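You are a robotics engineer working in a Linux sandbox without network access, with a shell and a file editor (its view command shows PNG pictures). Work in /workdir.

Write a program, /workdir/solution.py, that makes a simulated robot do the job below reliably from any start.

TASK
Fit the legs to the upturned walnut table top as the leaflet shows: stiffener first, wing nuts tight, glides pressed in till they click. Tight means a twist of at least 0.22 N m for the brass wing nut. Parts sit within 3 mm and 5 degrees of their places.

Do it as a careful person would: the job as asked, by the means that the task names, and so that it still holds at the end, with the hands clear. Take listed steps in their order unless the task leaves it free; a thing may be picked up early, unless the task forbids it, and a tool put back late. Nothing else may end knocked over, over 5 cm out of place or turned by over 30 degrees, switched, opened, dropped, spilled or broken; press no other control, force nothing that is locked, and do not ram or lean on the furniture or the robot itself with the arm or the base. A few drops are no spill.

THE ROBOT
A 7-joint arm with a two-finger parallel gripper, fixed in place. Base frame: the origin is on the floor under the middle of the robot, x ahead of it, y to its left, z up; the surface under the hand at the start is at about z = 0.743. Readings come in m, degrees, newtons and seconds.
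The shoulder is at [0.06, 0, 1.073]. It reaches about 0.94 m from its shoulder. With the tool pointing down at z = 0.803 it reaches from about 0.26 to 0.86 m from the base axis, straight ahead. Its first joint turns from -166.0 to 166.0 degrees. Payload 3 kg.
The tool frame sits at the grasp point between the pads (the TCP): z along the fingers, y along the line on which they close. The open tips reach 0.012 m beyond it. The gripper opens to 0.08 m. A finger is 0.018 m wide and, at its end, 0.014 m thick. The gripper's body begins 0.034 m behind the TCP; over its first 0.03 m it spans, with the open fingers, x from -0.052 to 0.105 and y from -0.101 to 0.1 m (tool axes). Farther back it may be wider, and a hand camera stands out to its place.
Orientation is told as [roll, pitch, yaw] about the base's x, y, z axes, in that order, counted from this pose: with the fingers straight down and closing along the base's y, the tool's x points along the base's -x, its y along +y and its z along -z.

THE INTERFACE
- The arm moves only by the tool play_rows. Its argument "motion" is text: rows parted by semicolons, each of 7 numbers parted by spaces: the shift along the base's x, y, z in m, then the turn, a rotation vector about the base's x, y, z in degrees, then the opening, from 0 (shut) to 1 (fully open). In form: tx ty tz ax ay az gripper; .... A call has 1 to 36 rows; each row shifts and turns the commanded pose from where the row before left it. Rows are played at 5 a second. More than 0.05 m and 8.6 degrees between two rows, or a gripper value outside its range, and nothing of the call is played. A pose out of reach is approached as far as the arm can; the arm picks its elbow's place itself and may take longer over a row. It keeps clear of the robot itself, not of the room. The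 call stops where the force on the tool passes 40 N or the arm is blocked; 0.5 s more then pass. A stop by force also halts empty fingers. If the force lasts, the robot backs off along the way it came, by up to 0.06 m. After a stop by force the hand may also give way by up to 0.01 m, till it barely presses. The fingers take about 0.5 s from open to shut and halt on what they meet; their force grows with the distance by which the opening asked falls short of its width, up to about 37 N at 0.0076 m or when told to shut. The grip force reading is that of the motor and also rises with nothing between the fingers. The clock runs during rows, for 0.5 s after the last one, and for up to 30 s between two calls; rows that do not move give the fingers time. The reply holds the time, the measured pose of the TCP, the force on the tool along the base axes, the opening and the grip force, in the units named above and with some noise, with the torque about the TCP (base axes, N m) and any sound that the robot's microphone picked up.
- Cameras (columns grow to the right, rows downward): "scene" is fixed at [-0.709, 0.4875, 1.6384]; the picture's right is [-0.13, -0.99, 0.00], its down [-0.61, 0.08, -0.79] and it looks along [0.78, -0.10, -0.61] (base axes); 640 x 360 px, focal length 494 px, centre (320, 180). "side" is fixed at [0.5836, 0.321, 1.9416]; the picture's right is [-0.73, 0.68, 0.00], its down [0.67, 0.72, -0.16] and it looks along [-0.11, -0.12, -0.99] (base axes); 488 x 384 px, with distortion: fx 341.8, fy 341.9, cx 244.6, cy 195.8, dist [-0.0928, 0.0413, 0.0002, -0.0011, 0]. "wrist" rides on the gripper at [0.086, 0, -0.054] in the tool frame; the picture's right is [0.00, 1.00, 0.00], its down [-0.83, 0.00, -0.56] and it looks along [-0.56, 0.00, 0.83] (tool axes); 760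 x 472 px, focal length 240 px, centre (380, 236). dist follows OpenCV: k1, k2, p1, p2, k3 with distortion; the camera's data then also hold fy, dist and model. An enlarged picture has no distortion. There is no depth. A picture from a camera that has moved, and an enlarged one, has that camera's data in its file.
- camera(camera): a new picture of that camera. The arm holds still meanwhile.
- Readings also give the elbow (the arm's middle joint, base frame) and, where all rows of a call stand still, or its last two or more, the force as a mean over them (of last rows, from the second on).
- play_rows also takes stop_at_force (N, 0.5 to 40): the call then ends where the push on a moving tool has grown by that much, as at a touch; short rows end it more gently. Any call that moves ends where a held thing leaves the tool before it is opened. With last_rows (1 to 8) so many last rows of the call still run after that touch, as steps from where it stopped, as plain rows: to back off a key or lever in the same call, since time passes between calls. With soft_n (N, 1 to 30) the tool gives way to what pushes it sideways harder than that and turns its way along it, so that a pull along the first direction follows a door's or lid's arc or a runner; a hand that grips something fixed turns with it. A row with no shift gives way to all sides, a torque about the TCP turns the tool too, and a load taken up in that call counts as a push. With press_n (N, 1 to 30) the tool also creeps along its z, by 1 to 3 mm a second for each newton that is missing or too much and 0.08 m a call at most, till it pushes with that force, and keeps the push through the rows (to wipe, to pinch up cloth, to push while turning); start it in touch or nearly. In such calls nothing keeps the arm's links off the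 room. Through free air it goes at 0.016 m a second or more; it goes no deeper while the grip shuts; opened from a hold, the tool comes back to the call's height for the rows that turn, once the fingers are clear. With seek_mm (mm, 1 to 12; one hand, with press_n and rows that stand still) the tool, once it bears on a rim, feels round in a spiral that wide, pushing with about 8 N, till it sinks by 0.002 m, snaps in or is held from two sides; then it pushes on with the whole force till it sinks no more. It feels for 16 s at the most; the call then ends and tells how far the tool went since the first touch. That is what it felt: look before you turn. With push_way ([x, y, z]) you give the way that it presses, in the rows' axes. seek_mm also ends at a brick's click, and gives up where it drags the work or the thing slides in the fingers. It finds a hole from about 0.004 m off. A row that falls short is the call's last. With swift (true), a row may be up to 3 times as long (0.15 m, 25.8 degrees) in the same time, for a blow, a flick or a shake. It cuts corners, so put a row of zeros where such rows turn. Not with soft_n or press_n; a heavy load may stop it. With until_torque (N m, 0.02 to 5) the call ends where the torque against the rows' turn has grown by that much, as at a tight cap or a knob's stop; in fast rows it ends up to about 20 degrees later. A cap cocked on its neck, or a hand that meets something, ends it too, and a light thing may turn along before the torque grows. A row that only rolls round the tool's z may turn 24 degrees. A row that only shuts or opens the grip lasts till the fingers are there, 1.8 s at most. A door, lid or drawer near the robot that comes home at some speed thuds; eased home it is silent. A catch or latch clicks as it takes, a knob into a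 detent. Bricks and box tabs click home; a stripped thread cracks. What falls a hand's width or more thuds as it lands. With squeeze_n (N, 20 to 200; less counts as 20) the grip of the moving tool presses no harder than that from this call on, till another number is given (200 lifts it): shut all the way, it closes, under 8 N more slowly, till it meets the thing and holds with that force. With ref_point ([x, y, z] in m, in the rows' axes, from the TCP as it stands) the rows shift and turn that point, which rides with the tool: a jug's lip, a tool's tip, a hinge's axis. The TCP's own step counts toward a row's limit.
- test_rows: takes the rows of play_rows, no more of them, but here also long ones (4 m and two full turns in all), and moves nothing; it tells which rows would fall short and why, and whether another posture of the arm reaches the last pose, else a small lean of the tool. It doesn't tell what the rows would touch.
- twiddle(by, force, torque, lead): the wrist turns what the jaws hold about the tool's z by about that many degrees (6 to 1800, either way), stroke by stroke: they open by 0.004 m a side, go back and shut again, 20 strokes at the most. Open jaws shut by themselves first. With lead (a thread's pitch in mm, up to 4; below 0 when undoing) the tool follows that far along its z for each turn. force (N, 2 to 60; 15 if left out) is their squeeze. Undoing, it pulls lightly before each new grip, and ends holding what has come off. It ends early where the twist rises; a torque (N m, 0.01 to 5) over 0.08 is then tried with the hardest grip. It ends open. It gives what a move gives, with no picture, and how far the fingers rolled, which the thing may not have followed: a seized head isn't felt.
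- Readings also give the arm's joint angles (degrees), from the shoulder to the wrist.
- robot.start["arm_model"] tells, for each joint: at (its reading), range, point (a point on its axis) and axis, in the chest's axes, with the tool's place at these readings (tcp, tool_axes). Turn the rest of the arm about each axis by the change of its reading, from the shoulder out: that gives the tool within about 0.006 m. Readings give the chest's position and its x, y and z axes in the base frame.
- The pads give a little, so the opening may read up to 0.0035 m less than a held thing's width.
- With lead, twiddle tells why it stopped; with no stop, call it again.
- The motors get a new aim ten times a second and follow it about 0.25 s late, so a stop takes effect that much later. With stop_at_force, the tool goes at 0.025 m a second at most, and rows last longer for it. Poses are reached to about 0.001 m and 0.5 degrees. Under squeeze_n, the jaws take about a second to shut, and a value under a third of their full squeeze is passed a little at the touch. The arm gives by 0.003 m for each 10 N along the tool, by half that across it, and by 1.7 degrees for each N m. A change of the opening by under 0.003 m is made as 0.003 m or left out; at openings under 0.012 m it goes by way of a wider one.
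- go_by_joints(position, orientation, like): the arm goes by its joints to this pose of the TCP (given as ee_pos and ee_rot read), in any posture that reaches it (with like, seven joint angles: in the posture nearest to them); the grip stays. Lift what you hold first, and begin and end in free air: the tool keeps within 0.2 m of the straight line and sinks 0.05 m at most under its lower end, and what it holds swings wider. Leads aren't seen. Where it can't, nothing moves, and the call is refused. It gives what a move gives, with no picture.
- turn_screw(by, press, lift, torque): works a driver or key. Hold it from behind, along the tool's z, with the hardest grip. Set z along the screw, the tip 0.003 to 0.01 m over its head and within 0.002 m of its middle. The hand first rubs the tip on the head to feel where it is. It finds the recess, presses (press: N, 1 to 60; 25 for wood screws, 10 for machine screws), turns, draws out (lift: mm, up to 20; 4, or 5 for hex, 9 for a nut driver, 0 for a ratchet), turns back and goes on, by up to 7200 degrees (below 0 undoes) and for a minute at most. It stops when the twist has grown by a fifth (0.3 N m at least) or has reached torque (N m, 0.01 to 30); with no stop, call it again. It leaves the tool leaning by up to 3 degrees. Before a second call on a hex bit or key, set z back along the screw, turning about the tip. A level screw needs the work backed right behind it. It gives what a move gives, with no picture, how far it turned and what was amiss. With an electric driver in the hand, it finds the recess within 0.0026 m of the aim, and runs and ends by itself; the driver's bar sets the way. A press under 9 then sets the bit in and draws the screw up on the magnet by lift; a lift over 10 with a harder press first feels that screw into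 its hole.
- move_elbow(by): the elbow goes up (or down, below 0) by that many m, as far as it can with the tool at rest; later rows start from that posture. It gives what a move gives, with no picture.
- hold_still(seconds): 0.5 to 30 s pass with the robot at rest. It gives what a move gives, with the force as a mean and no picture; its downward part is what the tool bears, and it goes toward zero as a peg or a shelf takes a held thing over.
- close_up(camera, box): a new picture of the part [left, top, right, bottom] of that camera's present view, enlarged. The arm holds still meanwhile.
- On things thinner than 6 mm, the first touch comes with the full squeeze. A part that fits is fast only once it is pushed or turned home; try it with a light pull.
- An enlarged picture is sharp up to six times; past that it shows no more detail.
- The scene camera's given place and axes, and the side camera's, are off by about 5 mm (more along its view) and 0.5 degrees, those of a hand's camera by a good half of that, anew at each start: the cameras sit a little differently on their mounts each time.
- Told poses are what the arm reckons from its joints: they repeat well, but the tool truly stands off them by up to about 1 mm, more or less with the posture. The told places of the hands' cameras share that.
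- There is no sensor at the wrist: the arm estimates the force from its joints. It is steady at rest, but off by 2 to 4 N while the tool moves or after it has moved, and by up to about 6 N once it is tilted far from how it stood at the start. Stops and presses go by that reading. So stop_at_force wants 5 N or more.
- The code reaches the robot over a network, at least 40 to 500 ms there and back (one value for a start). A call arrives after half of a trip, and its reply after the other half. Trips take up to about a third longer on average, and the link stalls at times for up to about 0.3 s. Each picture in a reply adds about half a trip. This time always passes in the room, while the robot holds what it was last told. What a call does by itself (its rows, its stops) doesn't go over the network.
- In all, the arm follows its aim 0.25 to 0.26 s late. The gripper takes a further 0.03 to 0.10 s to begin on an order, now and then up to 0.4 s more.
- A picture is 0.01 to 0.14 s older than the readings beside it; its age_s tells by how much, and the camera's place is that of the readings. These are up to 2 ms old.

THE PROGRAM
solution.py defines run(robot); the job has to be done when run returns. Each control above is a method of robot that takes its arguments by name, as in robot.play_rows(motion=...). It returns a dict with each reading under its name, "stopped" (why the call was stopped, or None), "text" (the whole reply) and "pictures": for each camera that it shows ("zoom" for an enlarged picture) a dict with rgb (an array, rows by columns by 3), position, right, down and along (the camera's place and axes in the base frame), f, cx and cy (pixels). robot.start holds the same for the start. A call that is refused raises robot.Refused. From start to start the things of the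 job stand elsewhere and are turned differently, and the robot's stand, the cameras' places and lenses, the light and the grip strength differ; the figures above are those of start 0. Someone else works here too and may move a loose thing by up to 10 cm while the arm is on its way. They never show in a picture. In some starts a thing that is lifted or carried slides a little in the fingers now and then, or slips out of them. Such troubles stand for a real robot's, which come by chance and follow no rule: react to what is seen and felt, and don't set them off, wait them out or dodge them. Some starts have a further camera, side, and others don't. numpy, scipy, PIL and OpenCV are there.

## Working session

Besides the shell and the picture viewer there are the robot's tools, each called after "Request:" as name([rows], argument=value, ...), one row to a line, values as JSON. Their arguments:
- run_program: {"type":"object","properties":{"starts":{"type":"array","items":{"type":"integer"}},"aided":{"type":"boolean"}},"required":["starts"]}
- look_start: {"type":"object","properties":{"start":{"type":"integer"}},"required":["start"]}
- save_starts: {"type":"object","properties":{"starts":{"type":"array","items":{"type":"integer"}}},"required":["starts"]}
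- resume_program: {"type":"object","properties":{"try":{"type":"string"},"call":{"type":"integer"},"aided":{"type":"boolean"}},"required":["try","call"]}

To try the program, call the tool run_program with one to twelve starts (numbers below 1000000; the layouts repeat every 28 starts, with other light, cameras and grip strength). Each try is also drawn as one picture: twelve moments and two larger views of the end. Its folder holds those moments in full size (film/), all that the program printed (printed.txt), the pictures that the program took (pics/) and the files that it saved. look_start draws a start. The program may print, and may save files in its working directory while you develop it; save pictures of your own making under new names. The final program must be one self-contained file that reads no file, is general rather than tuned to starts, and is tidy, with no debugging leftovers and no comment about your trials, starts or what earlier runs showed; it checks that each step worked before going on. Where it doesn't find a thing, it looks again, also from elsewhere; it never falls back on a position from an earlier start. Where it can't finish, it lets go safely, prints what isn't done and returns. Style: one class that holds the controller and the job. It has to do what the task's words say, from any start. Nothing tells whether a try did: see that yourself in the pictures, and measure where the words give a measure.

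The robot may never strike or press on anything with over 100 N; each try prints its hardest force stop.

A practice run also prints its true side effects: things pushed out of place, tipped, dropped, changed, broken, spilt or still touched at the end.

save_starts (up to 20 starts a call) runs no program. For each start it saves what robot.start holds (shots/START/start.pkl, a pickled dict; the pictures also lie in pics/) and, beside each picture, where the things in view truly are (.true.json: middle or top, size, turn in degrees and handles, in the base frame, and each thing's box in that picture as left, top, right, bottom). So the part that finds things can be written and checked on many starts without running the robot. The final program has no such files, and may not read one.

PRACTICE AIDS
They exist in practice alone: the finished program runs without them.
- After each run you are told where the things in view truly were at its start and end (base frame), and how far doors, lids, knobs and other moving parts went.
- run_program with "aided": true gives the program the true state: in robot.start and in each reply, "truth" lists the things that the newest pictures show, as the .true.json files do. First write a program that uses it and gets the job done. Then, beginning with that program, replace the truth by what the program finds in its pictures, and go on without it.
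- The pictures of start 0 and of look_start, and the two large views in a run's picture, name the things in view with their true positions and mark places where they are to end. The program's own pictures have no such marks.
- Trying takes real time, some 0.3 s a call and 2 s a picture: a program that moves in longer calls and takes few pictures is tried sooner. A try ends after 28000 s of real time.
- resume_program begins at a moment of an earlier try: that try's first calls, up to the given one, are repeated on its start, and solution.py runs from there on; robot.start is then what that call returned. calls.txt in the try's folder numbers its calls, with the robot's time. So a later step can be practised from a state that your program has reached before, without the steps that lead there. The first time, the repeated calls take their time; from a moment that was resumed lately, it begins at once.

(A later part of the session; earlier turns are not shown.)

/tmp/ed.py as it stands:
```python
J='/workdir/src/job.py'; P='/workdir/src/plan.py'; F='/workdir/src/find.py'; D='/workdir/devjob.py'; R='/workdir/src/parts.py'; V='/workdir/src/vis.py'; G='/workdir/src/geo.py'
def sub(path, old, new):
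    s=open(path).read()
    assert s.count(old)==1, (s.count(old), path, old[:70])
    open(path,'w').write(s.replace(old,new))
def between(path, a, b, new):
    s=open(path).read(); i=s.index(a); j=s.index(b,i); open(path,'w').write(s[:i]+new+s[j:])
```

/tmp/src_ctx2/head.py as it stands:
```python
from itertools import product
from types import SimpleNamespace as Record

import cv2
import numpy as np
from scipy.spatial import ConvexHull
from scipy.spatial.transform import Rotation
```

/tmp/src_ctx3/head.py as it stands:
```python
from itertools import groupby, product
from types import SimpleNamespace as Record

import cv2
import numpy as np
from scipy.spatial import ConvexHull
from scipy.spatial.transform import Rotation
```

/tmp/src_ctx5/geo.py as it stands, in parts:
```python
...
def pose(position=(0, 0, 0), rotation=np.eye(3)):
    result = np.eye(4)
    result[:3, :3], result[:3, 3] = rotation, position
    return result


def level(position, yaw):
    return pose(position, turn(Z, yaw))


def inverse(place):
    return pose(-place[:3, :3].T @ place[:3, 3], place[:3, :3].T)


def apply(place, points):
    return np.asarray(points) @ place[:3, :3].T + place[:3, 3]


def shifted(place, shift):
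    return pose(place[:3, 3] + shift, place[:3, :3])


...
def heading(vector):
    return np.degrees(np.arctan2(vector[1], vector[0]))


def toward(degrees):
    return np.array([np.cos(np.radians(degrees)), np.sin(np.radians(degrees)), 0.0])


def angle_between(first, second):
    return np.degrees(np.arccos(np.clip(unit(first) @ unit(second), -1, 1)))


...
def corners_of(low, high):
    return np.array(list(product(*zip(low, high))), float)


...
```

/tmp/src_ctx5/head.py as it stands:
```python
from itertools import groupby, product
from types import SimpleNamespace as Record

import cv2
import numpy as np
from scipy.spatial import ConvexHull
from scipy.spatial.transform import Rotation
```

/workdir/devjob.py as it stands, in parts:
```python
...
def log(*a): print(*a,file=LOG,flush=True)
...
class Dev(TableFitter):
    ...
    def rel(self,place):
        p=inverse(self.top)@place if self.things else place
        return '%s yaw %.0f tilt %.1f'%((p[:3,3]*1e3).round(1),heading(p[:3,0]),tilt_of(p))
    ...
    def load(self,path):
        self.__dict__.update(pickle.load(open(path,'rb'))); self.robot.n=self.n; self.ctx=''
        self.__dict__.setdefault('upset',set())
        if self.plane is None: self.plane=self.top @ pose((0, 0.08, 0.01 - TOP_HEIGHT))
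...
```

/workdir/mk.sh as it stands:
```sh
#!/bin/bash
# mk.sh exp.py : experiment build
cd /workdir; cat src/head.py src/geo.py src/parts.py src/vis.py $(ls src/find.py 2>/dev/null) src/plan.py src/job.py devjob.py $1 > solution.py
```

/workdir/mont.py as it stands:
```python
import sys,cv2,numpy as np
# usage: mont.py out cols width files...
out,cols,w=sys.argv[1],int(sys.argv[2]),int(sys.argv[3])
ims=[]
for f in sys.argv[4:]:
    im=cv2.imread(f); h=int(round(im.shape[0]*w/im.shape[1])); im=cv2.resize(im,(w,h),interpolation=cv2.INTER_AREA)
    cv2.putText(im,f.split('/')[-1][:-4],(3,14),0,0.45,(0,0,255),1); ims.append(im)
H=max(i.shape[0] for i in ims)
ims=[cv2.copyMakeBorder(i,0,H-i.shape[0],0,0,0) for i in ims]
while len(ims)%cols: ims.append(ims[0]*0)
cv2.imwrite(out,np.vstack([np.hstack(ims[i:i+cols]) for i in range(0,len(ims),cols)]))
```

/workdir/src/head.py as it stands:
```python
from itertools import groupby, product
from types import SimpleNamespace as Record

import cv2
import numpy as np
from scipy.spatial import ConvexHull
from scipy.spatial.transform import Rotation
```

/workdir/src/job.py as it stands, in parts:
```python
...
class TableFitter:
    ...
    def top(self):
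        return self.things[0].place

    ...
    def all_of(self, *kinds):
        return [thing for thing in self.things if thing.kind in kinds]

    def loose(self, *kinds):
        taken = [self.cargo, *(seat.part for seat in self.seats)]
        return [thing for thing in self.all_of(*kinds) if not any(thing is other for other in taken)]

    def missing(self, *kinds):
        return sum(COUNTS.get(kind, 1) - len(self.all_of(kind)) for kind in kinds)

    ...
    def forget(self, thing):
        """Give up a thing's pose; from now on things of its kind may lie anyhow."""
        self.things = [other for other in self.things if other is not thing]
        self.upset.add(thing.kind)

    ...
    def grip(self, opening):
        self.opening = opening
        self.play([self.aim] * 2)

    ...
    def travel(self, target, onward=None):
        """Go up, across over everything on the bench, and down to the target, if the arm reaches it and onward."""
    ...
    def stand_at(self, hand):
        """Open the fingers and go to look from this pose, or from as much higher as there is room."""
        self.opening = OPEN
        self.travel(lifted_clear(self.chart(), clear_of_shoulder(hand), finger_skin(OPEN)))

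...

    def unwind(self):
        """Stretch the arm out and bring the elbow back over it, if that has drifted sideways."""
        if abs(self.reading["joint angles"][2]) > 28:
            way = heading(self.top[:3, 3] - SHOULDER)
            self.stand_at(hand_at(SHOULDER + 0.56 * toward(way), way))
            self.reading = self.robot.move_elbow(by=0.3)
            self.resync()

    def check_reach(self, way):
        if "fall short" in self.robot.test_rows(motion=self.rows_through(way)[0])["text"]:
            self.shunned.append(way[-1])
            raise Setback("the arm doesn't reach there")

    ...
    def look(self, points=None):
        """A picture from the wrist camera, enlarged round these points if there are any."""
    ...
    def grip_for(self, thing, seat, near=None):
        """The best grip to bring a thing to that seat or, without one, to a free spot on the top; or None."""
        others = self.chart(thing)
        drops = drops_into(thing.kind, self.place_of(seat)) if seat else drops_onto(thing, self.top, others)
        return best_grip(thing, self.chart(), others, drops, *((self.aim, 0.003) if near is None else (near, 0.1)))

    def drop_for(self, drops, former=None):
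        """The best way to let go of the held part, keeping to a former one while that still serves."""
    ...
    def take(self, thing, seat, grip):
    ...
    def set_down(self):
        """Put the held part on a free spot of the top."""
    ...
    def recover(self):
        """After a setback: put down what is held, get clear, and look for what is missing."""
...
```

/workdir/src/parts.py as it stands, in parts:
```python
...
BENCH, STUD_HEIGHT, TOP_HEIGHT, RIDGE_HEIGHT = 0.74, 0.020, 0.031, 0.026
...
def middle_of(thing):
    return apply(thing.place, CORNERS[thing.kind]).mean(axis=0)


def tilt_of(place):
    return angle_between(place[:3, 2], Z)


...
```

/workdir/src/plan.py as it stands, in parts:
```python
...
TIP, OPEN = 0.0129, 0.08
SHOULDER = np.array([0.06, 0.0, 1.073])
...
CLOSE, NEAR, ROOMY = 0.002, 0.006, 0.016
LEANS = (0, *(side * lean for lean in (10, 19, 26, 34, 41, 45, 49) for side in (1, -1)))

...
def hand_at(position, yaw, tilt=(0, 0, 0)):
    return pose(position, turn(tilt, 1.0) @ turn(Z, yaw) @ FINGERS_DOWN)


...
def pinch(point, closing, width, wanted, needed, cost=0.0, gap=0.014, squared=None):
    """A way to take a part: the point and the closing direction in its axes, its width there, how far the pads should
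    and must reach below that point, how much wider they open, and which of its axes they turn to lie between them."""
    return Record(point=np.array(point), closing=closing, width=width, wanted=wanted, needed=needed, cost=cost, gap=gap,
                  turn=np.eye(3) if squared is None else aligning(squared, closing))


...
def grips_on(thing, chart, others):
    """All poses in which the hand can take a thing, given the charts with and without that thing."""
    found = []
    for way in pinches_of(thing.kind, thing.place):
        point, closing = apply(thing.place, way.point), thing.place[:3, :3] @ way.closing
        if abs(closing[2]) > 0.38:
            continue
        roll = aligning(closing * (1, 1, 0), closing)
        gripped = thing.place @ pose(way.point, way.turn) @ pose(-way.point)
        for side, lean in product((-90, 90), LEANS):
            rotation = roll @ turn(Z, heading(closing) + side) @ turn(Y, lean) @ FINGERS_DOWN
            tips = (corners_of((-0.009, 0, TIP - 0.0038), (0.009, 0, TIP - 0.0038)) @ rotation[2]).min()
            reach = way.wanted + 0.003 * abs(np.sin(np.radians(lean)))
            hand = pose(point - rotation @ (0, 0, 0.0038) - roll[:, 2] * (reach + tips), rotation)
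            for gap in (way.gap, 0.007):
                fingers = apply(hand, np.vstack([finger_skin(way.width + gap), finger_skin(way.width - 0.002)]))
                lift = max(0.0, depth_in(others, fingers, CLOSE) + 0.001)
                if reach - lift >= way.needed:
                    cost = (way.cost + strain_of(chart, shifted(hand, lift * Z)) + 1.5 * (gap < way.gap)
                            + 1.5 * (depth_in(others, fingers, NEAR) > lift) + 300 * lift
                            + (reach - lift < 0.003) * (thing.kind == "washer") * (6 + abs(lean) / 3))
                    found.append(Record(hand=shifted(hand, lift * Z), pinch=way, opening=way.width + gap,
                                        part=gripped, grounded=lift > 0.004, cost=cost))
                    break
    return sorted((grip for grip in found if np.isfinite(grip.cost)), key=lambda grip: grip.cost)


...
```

Request:
resume_program(try="026_start3", call=295)

```text
start 3: the program ran to its end; ended at 1372 s after 465 calls; force stops 0; side effects: none; picture: runs/043_start3/film.png
truly, at the start (base frame, m): steel stiffener middle [0.636, 0.063, 0.747], turned 47.0 degrees; steel leg frame middle [0.204, 0.487, 0.8], turned -46.0 degrees; steel leg frame middle [0.592, 0.127, 0.8], turned -43.0 degrees; wide washer middle [0.088, 0.477, 0.767], turned -45.0 degrees; wide washer middle [0.131, 0.52, 0.767], turned -45.0 degrees; wide washer middle [0.173, 0.562, 0.767], turned -45.0 degrees; wide washer middle [0.216, 0.604, 0.767], turned -45.0 degrees; brass wing nut middle [0.733, 0.081, 0.75], turned -71.0 degrees; white glide middle [0.386, 0.643, 0.75], turned -109.0 degrees; brass wing nut middle [0.579, -0.072, 0.75], turned 100.0 degrees; white glide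 middle [0.179, 0.262, 0.75], turned -158.0 degrees; brass wing nut middle [0.779, 0.022, 0.75], turned 157.0 degrees; white glide middle [0.101, 0.695, 0.75], turned 118.0 degrees; brass wing nut middle [0.806, 0.273, 0.75], turned -134.0 degrees; white glide middle [0.359, 0.728, 0.75], turned 171.0 degrees; fittings holder middle [0.132, 0.561, 0.753], turned -45.0 degrees
truly, at the end (base frame, m): steel stiffener middle [0.403, 0.304, 0.764], turned 135.0 degrees; steel leg frame middle [0.299, 0.406, 0.831], turned -45.0 degrees; steel leg frame middle [0.505, 0.2, 0.831], turned -45.0 degrees; wide washer middle [0.477, 0.173, 0.776], turned -30.0 degrees; wide washer middle [0.272, 0.378, 0.776], turned -15.0 degrees; wide washer middle [0.329, 0.434, 0.776], turned -15.0 degrees; wide washer middle [0.534, 0.229, 0.776], turned -46.0 degrees; brass wing nut middle [0.525, 0.341, 0.781], turned -14.0 degrees; white glide middle [0.386, 0.643, 0.75], turned -109.0 degrees; brass wing nut middle [0.579, -0.072, 0.75], turned 100.0 degrees; white glide middle [0.478, 0.378, 0.781], turned -113.0 degrees; brass wing nut middle [0.779, 0.022, 0.75], turned 157.0 degrees; white glide middle [0.101, 0.695, 0.75], turned 118.0 degrees; brass wing nut middle [0.806, 0.273, 0.75], turned -134.0 degrees; white glide middle [0.359, 0.728, 0.75], turned 171.0 degrees; walnut table top middle [0.403, 0.304, 0.766], turned -45.0 degrees
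```

```bash
cd /workdir; grep "LAID\|PLAN\|RESULT\|^SB\|shut\|LOST\|check_cargo\| NO \|unwind" runs/043_start3/log.txt | sed 's/ | 2nd.*//; s/  */ /g' | cut -c1-130
```

```text
298 unwind [ -9.8 19.9 32.4 137.1 -10.2 19.2 -29.7] [-10.4 3.5 52.8 115.5 -3. 62.6 2.1]
PLAN [391.1 76.2 -30.8] yaw 154 tilt 0.3 [-0. 0.01 1. ] w 0.016 lean 0 cost 2.1
316 shut pos [732.6 82.1 753.8] F [-0.38 1.41 2.31] Tz 0.1 w 0.015 
320 check_cargo nut OK slip [ 0.22 -0.01 -0.74 0.18 -0.57 0.69] sup 1.02 shown 1.00 ovl 0.97
RESULT [-65.4 105.4 0.3] yaw -180 tilt 0.5
330 unwind [ -5.6 39.8 55. 120.8 -48. 45.2 -55.3] [-28.7 5.8 71.9 115.8 -6.1 62.2 4.4]
PLAN [-64.2 106.1 0.3] yaw -179 tilt 0.1 [-0. -0. 1.] w 0.016 lean 10 cost 3.3
349 shut pos [431.8 424.4 785.8] F [-1.42 -0.14 1.94] Tz -0.01 w 0.015 
353 check_cargo nut OK slip [ 0.44 -0.13 -0.77 0.33 -0.19 0.26] sup 0.89 shown 1.00 ovl 0.93
RESULT [ 0.2 -105.3 1. ] yaw -150 tilt 0.5
363 unwind [-59.1 43.5 84.2 155.3 -57.4 47.3 -97.6] [-71.6 -5.3 111.7 115.7 5.6 62.5 -4. ]
374 shut pos [330. 233. 790.2] F [-0.48 0.21 2.54] Tz 0.1 w 0.0374 
LAID [-1.2 42.2 12.1] yaw 29 tilt 119.6 [-0. 0.87 -0.49]
385 unwind [ -90.1 -19.4 134.7 141.2 96.4 25.9 -116. ] [-99.1 -2.4 140.3 116. 1.7 61.8 -1.3]
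PLAN [-1.2 42.2 12.1] yaw 29 tilt 119.6 [-0. 0.87 -0.49] w 0.038 lean 26 cost 17.6
398 shut pos [427.8 321.1 785.9] F [-1.22 -1.09 1.1 ] Tz -0.11 w 0.0371 
402 check_cargo nut OK slip [ 0.11 0.01 -0.97 0.82 0.65 -0.23] sup 0.79 shown 1.00 ovl 0.97
RESULT [ 60.7 111.9 0.5] yaw -149 tilt 0.8
419 shut pos [526. 343.3 793.7] F [-0.93 -1.2 2.04] Tz 0.0 w 0.0374 
LAID [-1. 38.2 12.1] yaw 148 tilt 119.7 [ 0. 0.87 -0.5 ]
430 unwind [ -8. 39.6 49. 113.4 -18.3 67.7 -143.1] [ -4.3 3.1 46.6 115.6 -2.4 62.6 1.7]
PLAN [-1. 38.2 12.1] yaw 148 tilt 119.7 [ 0. 0.87 -0.5 ] w 0.038 lean 34 cost 15.1
445 shut pos [443.9 335.7 786.1] F [ 0.37 -0.51 1.03] Tz -0.03 w 0.0371 
449 check_cargo nut OK slip [ 0.59 -0.12 -0.12 0.12 -0.39 -0.07] sup 0.82 shown 1.00 ovl 0.59
RESULT [-60.5 112.4 0.8] yaw 150 tilt 0.4
460 unwind [ -3.5 72.6 66.5 83. -31.4 97. -127.4] [-20.5 4.9 63.3 115.4 -5. 62.8 3.2]
470 shut pos [443.5 427.6 792.7] F [-0.58 0.05 0.92] Tz -0.21 w 0.0374 
LAID [ 0. 37.1 12.3] yaw -179 tilt 119.7 [ 0.01 0.87 -0.5 ]
483 unwind [ -17. 70.9 75.2 102.9 -54.7 99.4 -145.8] [-26.8 6.1 70.2 115.5 -6.7 62.7 4.6]
PLAN [ 0. 37.1 12.3] yaw -179 tilt 119.7 [ 0.01 0.87 -0.5 ] w 0.038 lean 34 cost 15.7
497 shut pos [438.3 340.2 785.9] F [-0.01 0.44 1.12] Tz 0.13 w 0.0371 
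501 check_cargo nut OK slip [ 0.61 0.15 -1.33 0.12 -0.21 -0.72] sup 0.85 shown 1.00 ovl 0.96
RESULT [ -4.1 -97.8 0.1] yaw -150 tilt 0.3
511 unwind [ -0.5 25.9 49.9 133.3 -34.3 80.2 2.3] [-12.6 3.6 55. 115.7 -3.5 62.3 2.6]
521 shut pos [332.3 240.9 790.8] F [-0.43 -1.27 1.48] Tz 0.12 w 0.0374 
LAID [-0.2 37.6 12.1] yaw 177 tilt 119.6 [ 0.01 0.87 -0.49]
533 unwind [ -19.3 68.3 75. 107.3 -55.3 93.8 -145.1] [-35.2 10.3 79.9 115.4 -11.4 63.3 8.2]
PLAN [-0.2 37.6 12.1] yaw 177 tilt 119.6 [ 0.01 0.87 -0.49] w 0.038 lean 34 cost 15.6
547 shut pos [439.1 339.8 786. ] F [ 0.7 -0.7 0.37] Tz -0.18 w 0.0371 
551 check_cargo nut OK slip [ 1.03 0.02 -1.51 -0.41 -0.26 0.02] sup 0.90 shown 1.00 ovl 0.96
RESULT [ -0.2 -96.2 0.1] yaw -179 tilt 0.4
561 unwind [-11.4 31.5 53.2 129.6 -23.1 81.2 17.7] [-24.5 5.4 67.6 115.6 -5.6 62.7 4. ]
571 shut pos [336.2 237.5 791.7] F [ 0.73 -0.75 1.53] Tz 0.02 w 0.0374 
LAID [ 1.1 41. 11.9] yaw -59 tilt 119.8 [-0. 0.87 -0.5 ]
582 unwind [ 5.8 21.1 45.3 139.7 -93.2 52. -38.2] [ 3.8 2.7 38.3 115.6 -2. 62.4 1.5]
PLAN [ 1.1 41. 11.9] yaw -59 tilt 119.8 [-0. 0.87 -0.5 ] w 0.038 lean 34 cost 19.6
596 shut pos [418.7 335.7 786. ] F [-1.68 -0.34 0.84] Tz -0.04 w 0.0371 
600 check_cargo nut OK slip [ 0.29 0.14 -0.62 0.17 -1.1 0.63] sup 0.84 shown 1.00 ovl 0.58
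RESULT [-60.1 112.5 0.7] yaw 149 tilt 0.3
611 unwind [ 3.3 60.5 52.4 85.2 -18. 91.3 -136.7] [ 0.7 2.8 41.4 115.6 -2.2 62.3 1.3]
623 shut pos [443.9 427.3 792.9] F [-0.9 -0.29 2.19] Tz 0.12 w 0.0374 
LAID [ 0.1 37.2 12.3] yaw -178 tilt 119.9 [ 0. 0.87 -0.5 ]
636 unwind [ -14.2 62.4 68.8 104. -48. 93.2 -149.7] [-23.8 4.7 66.8 115.9 -5. 62.1 3.5]
PLAN [ 0.1 37.2 12.3] yaw -178 tilt 119.9 [ 0. 0.87 -0.5 ] w 0.038 lean 34 cost 15.9
650 shut pos [438.9 339.5 786.4] F [-1.12 -0.62 1.69] Tz -0.05 w 0.0371 
655 check_cargo nut OK slip [ 0.42 -0.26 -1.71 -0.64 -0.02 1.03] sup 0.87 shown 1.00 ovl 0.96
RESULT [ 3. -96.7 0.1] yaw 165 tilt 0.4
665 unwind [-11.2 24.2 44.2 133.4 -1.8 72.1 21.9] [ -9.3 3.2 51.6 115.8 -2.6 62.1 1.7]
677 shut pos [338.8 235.1 791.2] F [-1.01 -1.66 0.92] Tz -0.07 w 0.0374 
680 LOST pos [339. 235.6 885.8] F [ 0.1 -1.3 -0.5] Tz -0.21 w 0.0 stopped in row 3: the held thing left the tool; the commanded po
SB the part has slipped out of the fingers
690 unwind [ -6.7 -38.8 44.8 149.8 29.6 63.5 -28.2] [-29. 6.5 72.5 115.7 -7. 62.6 5.1]
700 shut pos [339.9 236.5 790.8] F [-2.5 -1.13 0.38] Tz 0.04 w 0.0374 
LAID [-2.1 37.4 11.8] yaw 150 tilt 119.5 [ 0. 0.87 -0.49]
711 unwind [-107.6 -33.3 142.8 112.9 30.2 72.3 -177.7] [-79.4 -4.1 119.8 115.6 3.8 62.5 -2.9]
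PLAN [-2.1 37.4 11.8] yaw 150 tilt 119.5 [ 0. 0.87 -0.49] w 0.038 lean 26 cost 18.8
724 shut pos [440.4 335.4 786.1] F [-0.62 -0.54 0.9 ] Tz 0.02 w 0.0371 
725 LOST pos [440.7 335.2 806.3] F [-1.5 -1.6 -2. ] Tz -0.17 w 0.0 stopped in row 5: the held thing left the tool; the commanded p
SB the part has slipped out of the fingers
735 unwind [-101.6 34. 144.1 150.6 -22.4 60.3 14. ] [-82.4 -3.8 123. 115.7 3.6 62.3 -2.5]
PLAN [ 1.9 48.3 12.6] yaw 171 tilt 119.7 [ 0.02 0.87 -0.5 ] w 0.038 lean 45 cost 14.3
749 shut pos [447.9 343.5 786.3] F [-0.78 -2.09 0.23] Tz -0.19 w 0.0374 
753 check_cargo nut OK slip [ 1.89 -0.12 -2.49 -1.7 1.29 1.07] sup 0.83 shown 1.00 ovl 0.93
RESULT [ 60. 112.6 0.3] yaw -149 tilt 0.2
```

```bash
cd /workdir; cat > /tmp/c4.py <<'EOF'
exec(open('/tmp/ed.py').read())
between(J,'    def unwind','    def check_reach','''    def unwind(self):
        """Bring the elbow back over the arm if it has drifted sideways; with the upper arm upright that is a short way."""
        if abs(self.reading["joint angles"][2]) > 28:
            way = heading(self.top[:3, 3] - SHOULDER)
            self.stand_at(hand_at(SHOULDER + 0.56 * toward(way), way))
            with suppress(self.robot.Refused):
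                self.reading = self.robot.go_by_joints(position=self.reading["ee_pos"], orientation=self.reading["ee_rot"],
                                                       like=[way, 0, 0, 116, 0, 62, 0])
                self.aim = self.hand

''')
sub('/workdir/src/head.py','from itertools','from contextlib import suppress\nfrom itertools')
sub(P,'for lean in (10, 19, 26, 34, 41, 45, 49)','for lean in (10, 20, 26, 34, 41, 45, 49)')
sub(P,'''            reach = way.wanted + 0.003 * abs(np.sin(np.radians(lean)))
            hand = pose(point - rotation @ (0, 0, 0.0038) - roll[:, 2] * (reach + tips), rotation)
''','''            reach = way.wanted + 0.003 * abs(np.sin(np.radians(lean)))
            hand = pose(point - rotation @ (0, 0, 0.0038) - roll[:, 2] * (reach + tips), rotation)
''')
EOF
python /tmp/c4.py; grep -n "c0192\|c0168\|MOVE" runs/026_start3/log.txt | head -9 | cut -c1-120
cat > /tmp/e9.py <<'EOF'
def spots(c):
    H=c.all_of('holder')[0].place; T=c.top
    return [('ridge',H,(0.021,0.0,0.03)),('holder edge',H,(-0.055,0.06,0.03)),('rim',T,(-0.218,-0.05,0.0)),('plate',T,(-0.118,0.0,0.012)),
            ('stiff',T,(0.03,0.001,0.01)),('ridge out',H,(0.037,0.05,0.03)),('top edge',T,(-0.203,0.06,0.01)),('stud',T,(-0.135,-0.038,0.03)),('plate2',T,(0.113,-0.08,0.012)),('by plate',T,(0.106,0.0,0.012))]
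def drop_at(c,thing,F,p,high=0.04):
    g=c.grip_for(thing,None); c.take(thing,None,g)
    D=[Record(place=F@level(np.array(p)+high*Z,y),least=0.0,most=0.1,cost=0) for y in range(0,360,30)]
    d=c.drop_for(lambda held:D); c.travel(shifted(d.place,d.height*Z)@inverse(c.held))
    c.forget(c.cargo); c.cargo=None; c.grip(OPEN)
def run(robot):
    c=Dev(robot); c.load('/workdir/runs/026_start3/st/c0192.pkl'); c.limit=99
    KIND='washer'; thing=c.loose(KIND)[0]
    for name,F,p in spots(c):
        try:
            c.unwind(); log('CASE',name); drop_at(c,thing,F,p)
        except Setback as e: log('SB0',e)
        for k in range(4):
            try:
                old=c.loose(KIND); c.recover()
                new=[t for t in c.loose(KIND) if not any(t is o for o in old)]
                if not new and k and not c.missing(KIND): new=[thing]
                if not new: log('NOTFOUND'); break
                thing=new[0]; c.unwind(); g=c.grip_for(thing,None)
                if not g: log('NOGRIP',c.rel(thing.place)); c.look(middle_of(thing)+corners_of((-0.03,)*3,(0.03,)*3)); thing=None; break
                log('PLAN',c.rel(thing.place),'lean %.0f'%angle_between(g.hand[:3,2],-Z),'cost %.1f'%g.cost,g.pinch.point*1e3)
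                c.take(thing,None,g); c.set_down(); log('RESULT',c.rel(thing.place)); break
            except Setback as e: log('SB',e)
        if thing is None or not any(thing is t for t in c.things) or np.abs(apply(inverse(c.top),middle_of(thing))[:2]).max()>0.11 or tilt_of(thing.place)>5:
            rest=[t for t in c.loose(KIND) if not t.handled and abs(t.place[2,3]-c.bench-RIDGE_HEIGHT)<0.002]
            if not rest: break
            thing=rest[0]
EOF
./mk.sh /tmp/e9.py
```

```text
30:58 MOVE stiffener [336.3  -6.3 -31. ] yaw 92 tilt 0.1 seat lean 0 cost 0.9 w 0.014 [0.   0.   0.01] 0.4s
41:86 MOVE glide [-129.3 -188.3  -31.1] yaw 45 tilt 0.1 STAGE lean 10 cost 3.0 w 0.026 [0.   0.   0.02] 3.1s
48:110 MOVE frame [-270.8  -11.1  -31.1] yaw -1 tilt 0.1 seat lean 10 cost 2.6 w 0.022 [0.   0.12 0.1 ] 3.0s
59:138 MOVE frame [260.    8.1 -31. ] yaw 2 tilt 0.0 seat lean 10 cost 2.6 w 0.022 [0.   0.12 0.1 ] 3.2s
70:168 MOVE washer [-345.6  -40.1   -5. ] yaw 45 tilt 0.1 seat lean 10 cost 3.5 w 0.024 [0. 0. 0.] 0.7s
81:192 MOVE washer [-344.8   19.8   -4.6] yaw 45 tilt 0.2 seat lean 10 cost 3.4 w 0.024 [0. 0. 0.] 0.7s
92:217 MOVE washer [-346.1 -100.2   -5.1] yaw 45 tilt 0.1 seat lean 10 cost 3.4 w 0.024 [0. 0. 0.] 0.8s
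104:247 MOVE washer [  -0.  -104.7    0.5] yaw 45 tilt 0.6 seat lean 0 cost 9.0 w 0.024 [0. 0. 0.] 0.7s
117:271 MOVE washer [-344.4   79.8   -4.7] yaw 45 tilt 0.1 seat lean 10 cost 3.3 w 0.024 [0. 0. 0.] 0.7s
```

Request:
resume_program(try="026_start3", call=192)

```text
start 3: the program ran to its end; ended at 1368 s after 578 calls; force stops 2, the hardest at 40 N; side effects: none; picture: runs/044_start3/film.png
truly, at the start (base frame, m): steel stiffener middle [0.636, 0.063, 0.747], turned 47.0 degrees; steel leg frame middle [0.204, 0.487, 0.8], turned -46.0 degrees; steel leg frame middle [0.592, 0.127, 0.8], turned -43.0 degrees; wide washer middle [0.088, 0.477, 0.767], turned -45.0 degrees; wide washer middle [0.131, 0.52, 0.767], turned -45.0 degrees; wide washer middle [0.173, 0.562, 0.767], turned -45.0 degrees; wide washer middle [0.216, 0.604, 0.767], turned -45.0 degrees; brass wing nut middle [0.733, 0.081, 0.75], turned -71.0 degrees; white glide middle [0.386, 0.643, 0.75], turned -109.0 degrees; brass wing nut middle [0.579, -0.072, 0.75], turned 100.0 degrees; white glide middle [0.179, 0.262, 0.75], turned -158.0 degrees; brass wing nut middle [0.779, 0.022, 0.75], turned 157.0 degrees; white glide middle [0.101, 0.695, 0.75], turned 118.0 degrees; brass wing nut middle [0.806, 0.273, 0.75], turned -134.0 degrees; white glide middle [0.359, 0.728, 0.75], turned 171.0 degrees; fittings holder middle [0.132, 0.561, 0.753], turned -45.0 degrees
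truly, at the end (base frame, m): steel stiffener middle [0.403, 0.304, 0.764], turned 135.0 degrees; steel leg frame middle [0.299, 0.407, 0.831], turned -45.0 degrees; steel leg frame middle [0.505, 0.2, 0.831], turned -45.0 degrees; wide washer middle [0.282, 0.371, 0.783], turned -31.0 degrees; wide washer middle [0.272, 0.378, 0.776], turned -15.0 degrees; wide washer middle [0.426, 0.167, 0.774], turned 135.0 degrees; wide washer middle [0.306, 0.487, 0.772], turned 90.0 degrees; brass wing nut middle [0.733, 0.081, 0.75], turned -71.0 degrees; white glide middle [0.386, 0.643, 0.75], turned -109.0 degrees; brass wing nut middle [0.579, -0.072, 0.75], turned 100.0 degrees; white glide middle [0.478, 0.378, 0.781], turned -113.0 degrees; brass wing nut middle [0.779, 0.022, 0.75], turned 157.0 degrees; white glide middle [0.101, 0.695, 0.75], turned 118.0 degrees; brass wing nut middle [0.806, 0.273, 0.75], turned -134.0 degrees; white glide middle [0.359, 0.728, 0.75], turned 171.0 degrees; walnut table top middle [0.403, 0.304, 0.766], turned -45.0 degrees
```

```bash
cd /workdir; grep "CASE\|PLAN\|RESULT\|^SB\|shut\|LOST\|check_cargo.* NO\|scan washer OK\|NOGRIP\|NOTF\|unwind" runs/044_start3/log.txt | sed 's/ | 2nd.*//; s/  */ /g' | cut -c1-120
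```

```text
CASE ridge
205 shut pos [172.8 561.9 774. ] F [-1.5 -0.69 2.27] Tz 0.1 w 0.0224 
213 scan washer OK [-355.1 -10.3 -7.6] yaw -81 tilt 27.0 sup 0.90 shown 1.00 ovl 0.71
219 unwind [ 7. -32.9 32.8 150.9 19.8 59.3 -19.8] [ 21.3 2.3 20.5 115.7 -1.2 62.1 0.7]
PLAN [-355.1 -10.3 -7.6] yaw -81 tilt 27.0 lean 20 cost 6.9 [-0.89 -4.82 3.5 ]
232 shut pos [139.2 553.6 775.2] F [-1.33 -0.21 2.52] Tz -0.03 w 0.0 
SB the fingers haven't got hold of the part
PLAN [-355.1 -10.2 -7.7] yaw -81 tilt 27.0 lean 34 cost 7.1 [-0.9 -4.82 3.49]
252 shut pos [137.3 550. 775.4] F [-1.42 0.61 1.56] Tz 0.2 w 0.0 
SB the fingers haven't got hold of the part
PLAN [-352.1 1.6 -7.6] yaw -105 tilt 28.6 lean 41 cost 8.1 [ 0.96 -4.74 3.63]
273 shut pos [149.2 560.7 772.8] F [-1.13 0.64 0.78] Tz 0.16 w 0.0221 
RESULT [ 1. -105.7 2. ] yaw -150 tilt 1.0
287 unwind [ 4.7 -0.5 37.4 158.5 -13.5 30.7 -33.3] [ 23.8 2.1 17.9 115.8 -0.9 62.2 0.5]
CASE holder edge
304 shut pos [328.9 228.8 783. ] F [-1.43 0.09 0.59] Tz -0.03 w 0.0221 
312 scan washer OK [-444.5 49.7 -30.8] yaw 45 tilt 0.4 sup 0.89 shown 1.00 ovl 0.84
PLAN [-444.5 49.7 -30.8] yaw 45 tilt 0.4 lean 0 cost 9.8 [0. 0. 1.]
328 shut pos [123.8 653.9 752. ] F [-2.03 0.3 0.51] Tz 0.11 w 0.0228 
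RESULT [-64.4 105.1 0.6] yaw 45 tilt 0.3
CASE rim
354 shut pos [431.8 423.5 783.2] F [-0.4 1.86 1.72] Tz 0.03 w 0.0221 
363 scan washer OK [-227.3 -48.7 -30.9] yaw 45 tilt 0.6 sup 0.87 shown 1.00 ovl 0.85
369 unwind [ 10.9 -31.5 28.7 150.9 17.4 58.7 -18.4] [ 21.9 2.3 19.9 115.6 -0.8 62.5 0.2]
PLAN [-227.3 -48.7 -30.9] yaw 45 tilt 0.6 lean 0 cost 13.0 [-3.89 3.89 0.94]
382 shut pos [207.7 429.7 752.1] F [ 0.25 -0.38 1.76] Tz 0.0 w 0.0228 
RESULT [ 64.8 105.4 0.4] yaw 45 tilt 0.5
CASE plate
407 shut pos [518.1 334. 783.1] F [-0.4 -0.99 1.89] Tz -0.07 w 0.0221 
431 scan washer OK [-185.5 350.3 0.9] yaw -171 tilt 33.5 sup 0.75 shown 1.00 ovl 0.27
434 unwind [ 38.9 -8.1 46.4 129.8 7.1 56.2 35.9] [ 20.6 2.2 21.1 115.7 -0.8 62.3 0.6]
NOGRIP [-185.5 350.3 0.9] yaw -171 tilt 33.5
CASE stiff
450 shut pos [215.9 603.3 773.1] F [-0.87 -0.69 1.07] Tz 0.1 w 0.0224 
458 scan washer OK [30.8 0.6 1.4] yaw -51 tilt 2.7 sup 0.82 shown 1.00 ovl 0.89
464 unwind [ 8.9 -32.1 30.9 151. 18.7 58.6 -19.3] [ 20.8 2.1 21.1 115.9 -1.1 62. 0.6]
PLAN [30.8 0.6 1.4] yaw -51 tilt 2.7 lean 1 cost 9.7 [0. 0. 1.]
477 shut pos [425.8 282.6 783.4] F [-2.3 1.66 0.55] Tz 0.15 w 0.0221 
RESULT [ 0.1 -105.7 1. ] yaw 90 tilt 0.1
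491 unwind [ 6.5 -2.4 35.3 164.3 5. 17.8 -23. ] [ 40. 2. 1.6 115.9 0.1 62.1 -0.4]
CASE ridge out
505 shut pos [329.5 229.3 783.2] F [-1.9 -0.12 1.58] Tz -0.13 w 0.0228 
514 scan washer OK [-334.4 39.3 -6.1] yaw 70 tilt 37.4 sup 0.97 shown 1.00 ovl 0.84
PLAN [-334.4 39.3 -6.1] yaw 70 tilt 37.4 lean 0 cost 11.9 [0. 0. 1.]
537 shut pos [199. 562.8 775.9] F [-0.43 -0.16 2.01] Tz -0.02 w 0.0 
SB the fingers haven't got hold of the part
547 unwind [ 1.8 -34.8 37.4 150.7 23.7 60.2 -23.4] [ 28.3 2. 13.4 115.9 -0.5 62. 0.4]
PLAN [-334.7 39.3 -6.5] yaw 91 tilt 29.1 lean 20 cost 6.7 [-0.21 -4.8 3.68]
560 shut pos [198.5 563.9 775.1] F [-2.07 0.46 2.12] Tz 0.01 w 0.0221 
RESULT [ 0.3 -105.4 0.4] yaw 45 tilt 0.4
CASE top edge
584 shut pos [328.9 230.4 783.1] F [-1.55 0.16 0.95] Tz 0.12 w 0.0221 
603 scan washer OK [-197.5 61. 0.1] yaw 45 tilt 0.1 sup 0.98 shown 1.00 ovl 0.79
PLAN [-197.5 61. 0.1] yaw 45 tilt 0.1 lean 20 cost 6.0 [-3.89 3.89 1.01]
SB a part is no longer where it was
624 scan washer OK [-117.5 0. 3.7] yaw 92 tilt 16.2 sup 0.79 shown 1.00 ovl 0.93
PLAN [-117.5 0. 3.7] yaw 92 tilt 16.2 lean 26 cost 7.4 [-0.32 -5.27 2.54]
638 shut pos [325.5 380.7 786.6] F [-0.36 -1.44 3.68] Tz -0.14 w 0.0 
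SB the fingers haven't got hold of the part
PLAN [-117.1 0. 3.8] yaw 93 tilt 15.9 lean 26 cost 8.6 [-0.29 -5.28 2.5 ]
658 shut pos [329.9 385.1 786.8] F [-2.04 -0.66 1.77] Tz -0.03 w 0.0 
SB the fingers haven't got hold of the part
PLAN [-116.9 5.8 3.9] yaw 93 tilt 14.6 lean 41 cost 8.9 [-0.26 -5.32 2.38]
678 shut pos [327. 384.6 785.9] F [-1.1 -0.69 2.35] Tz -0.15 w 0.0 
SB the fingers haven't got hold of the part
CASE stud
693 shut pos [ 86.2 477.9 773.2] F [-2.56 -2.15 1.62] Tz 0.03 w 0.0224 
712 scan washer OK [-152. 21.5 4.9] yaw 45 tilt 0.4 sup 0.97 shown 1.00 ovl 0.70
PLAN [-152. 21.5 4.9] yaw 45 tilt 0.4 lean 0 cost 10.6 [-2.75 -4.76 1.02]
718 scan washer OK [-159.4 -70. -1.3] yaw 57 tilt 17.9 sup 1.00 shown 1.00 ovl 0.41
729 shut pos [308.5 422.1 787.1] F [-1.7 -1.34 1.28] Tz -0.02 w 0.0221 
RESULT [-64.5 104.7 0.6] yaw 45 tilt 0.5
743 unwind [ 13.3 28.2 34.6 123.4 -27.7 36.3 -37.4] [ 19.8 2.3 22. 115.5 -1.1 62.6 0.9]
CASE plate2
756 shut pos [430.9 423.6 783.1] F [-0.87 -1.44 1.31] Tz -0.06 w 0.0221 
765 scan washer OK [-165.3 -23.5 0.4] yaw -158 tilt 28.2 sup 0.70 shown 0.62 ovl 0.27
766 scan washer OK [112.8 -80.3 2.6] yaw -110 tilt 10.2 sup 0.97 shown 1.00 ovl 0.81
NOGRIP [-165.3 -23.5 0.4] yaw -158 tilt 28.2
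```

```bash
cd /workdir; D=runs/044_start3/dbg; ls $D | grep "^04[0-3]" | tr '\n' ' '; python mont.py /tmp/a.png 4 480 $D/0431_* $D/0712_* $D/0718_* $D/0765_* $D/0766_* $D/0624_* $D/0213_* $D/0514_*; grep -n "force on the tool passed" runs/044_start3/log.txt | cut -c1-150
```

```text
0400_refind_washer_ok.jpg 0415_scan_washer_no.jpg 0416_scan_washer_no.jpg 0419_check_top_top_ok.jpg 0422_refind_washer_no.jpg 0426_scan_washer_no.jpg 0427_scan_washer_no.jpg 0431_scan_washer_ok.jpg 82:381 STOP pos [207.7 429.7 752.1] F [-0.04 -1.93  5.29] Tz 0.01 w 0.0333 stopped in row 1: the force on the tool passed its limit at 40 N (the readi
168:583 STOP pos [328.6 230.2 784.8] F [-5.16 -4.12 14.89] Tz -0.06 w 0.0381 stopped in row 1: the force on the tool passed its limit at 40 N (the rea
```

View /tmp/a.png

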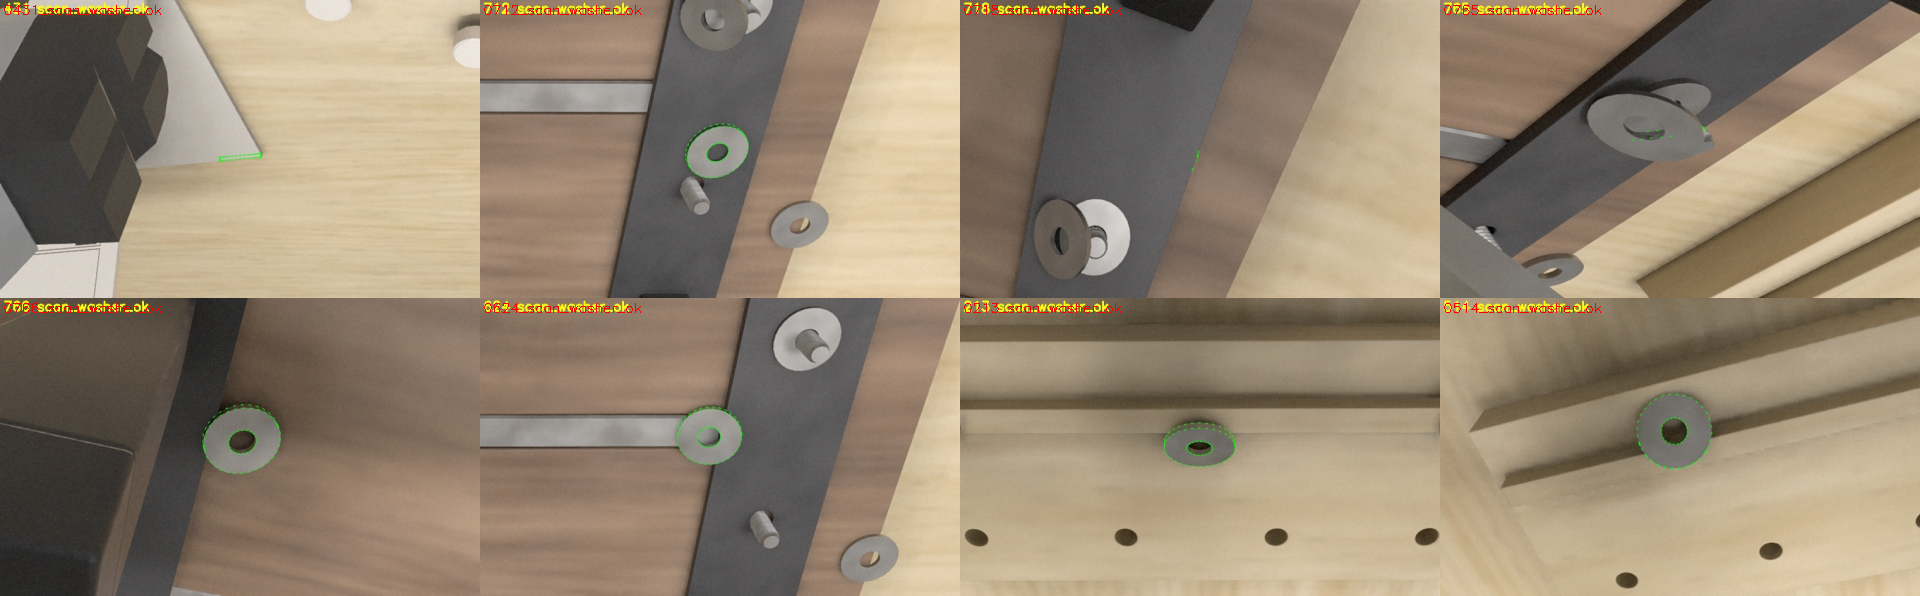

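```bash
cd /workdir; ls; wc -l src/*.py; cat final.sh mk.sh
```

```text
dev.py
devjob.py
final.sh
layouts.pkl
lg.sh
log.txt
mk.sh
mont.py
pics
runs
shots
solution.py
src
start0
  169 src/find.py
  195 src/geo.py
    9 src/head.py
  762 src/job.py
  119 src/parts.py
  347 src/plan.py
   92 src/vis.py
 1693 total
#!/bin/bash
# final, self-contained build
cd /workdir
{ cat src/head.py src/geo.py src/parts.py src/vis.py src/find.py src/plan.py src/job.py; printf '\n\ndef run(robot):\n    TableFitter(robot).work()\n'; } > solution.py
#!/bin/bash
# mk.sh exp.py : experiment build
cd /workdir; cat src/head.py src/geo.py src/parts.py src/vis.py $(ls src/find.py 2>/dev/null) src/plan.py src/job.py devjob.py $1 > solution.py
```

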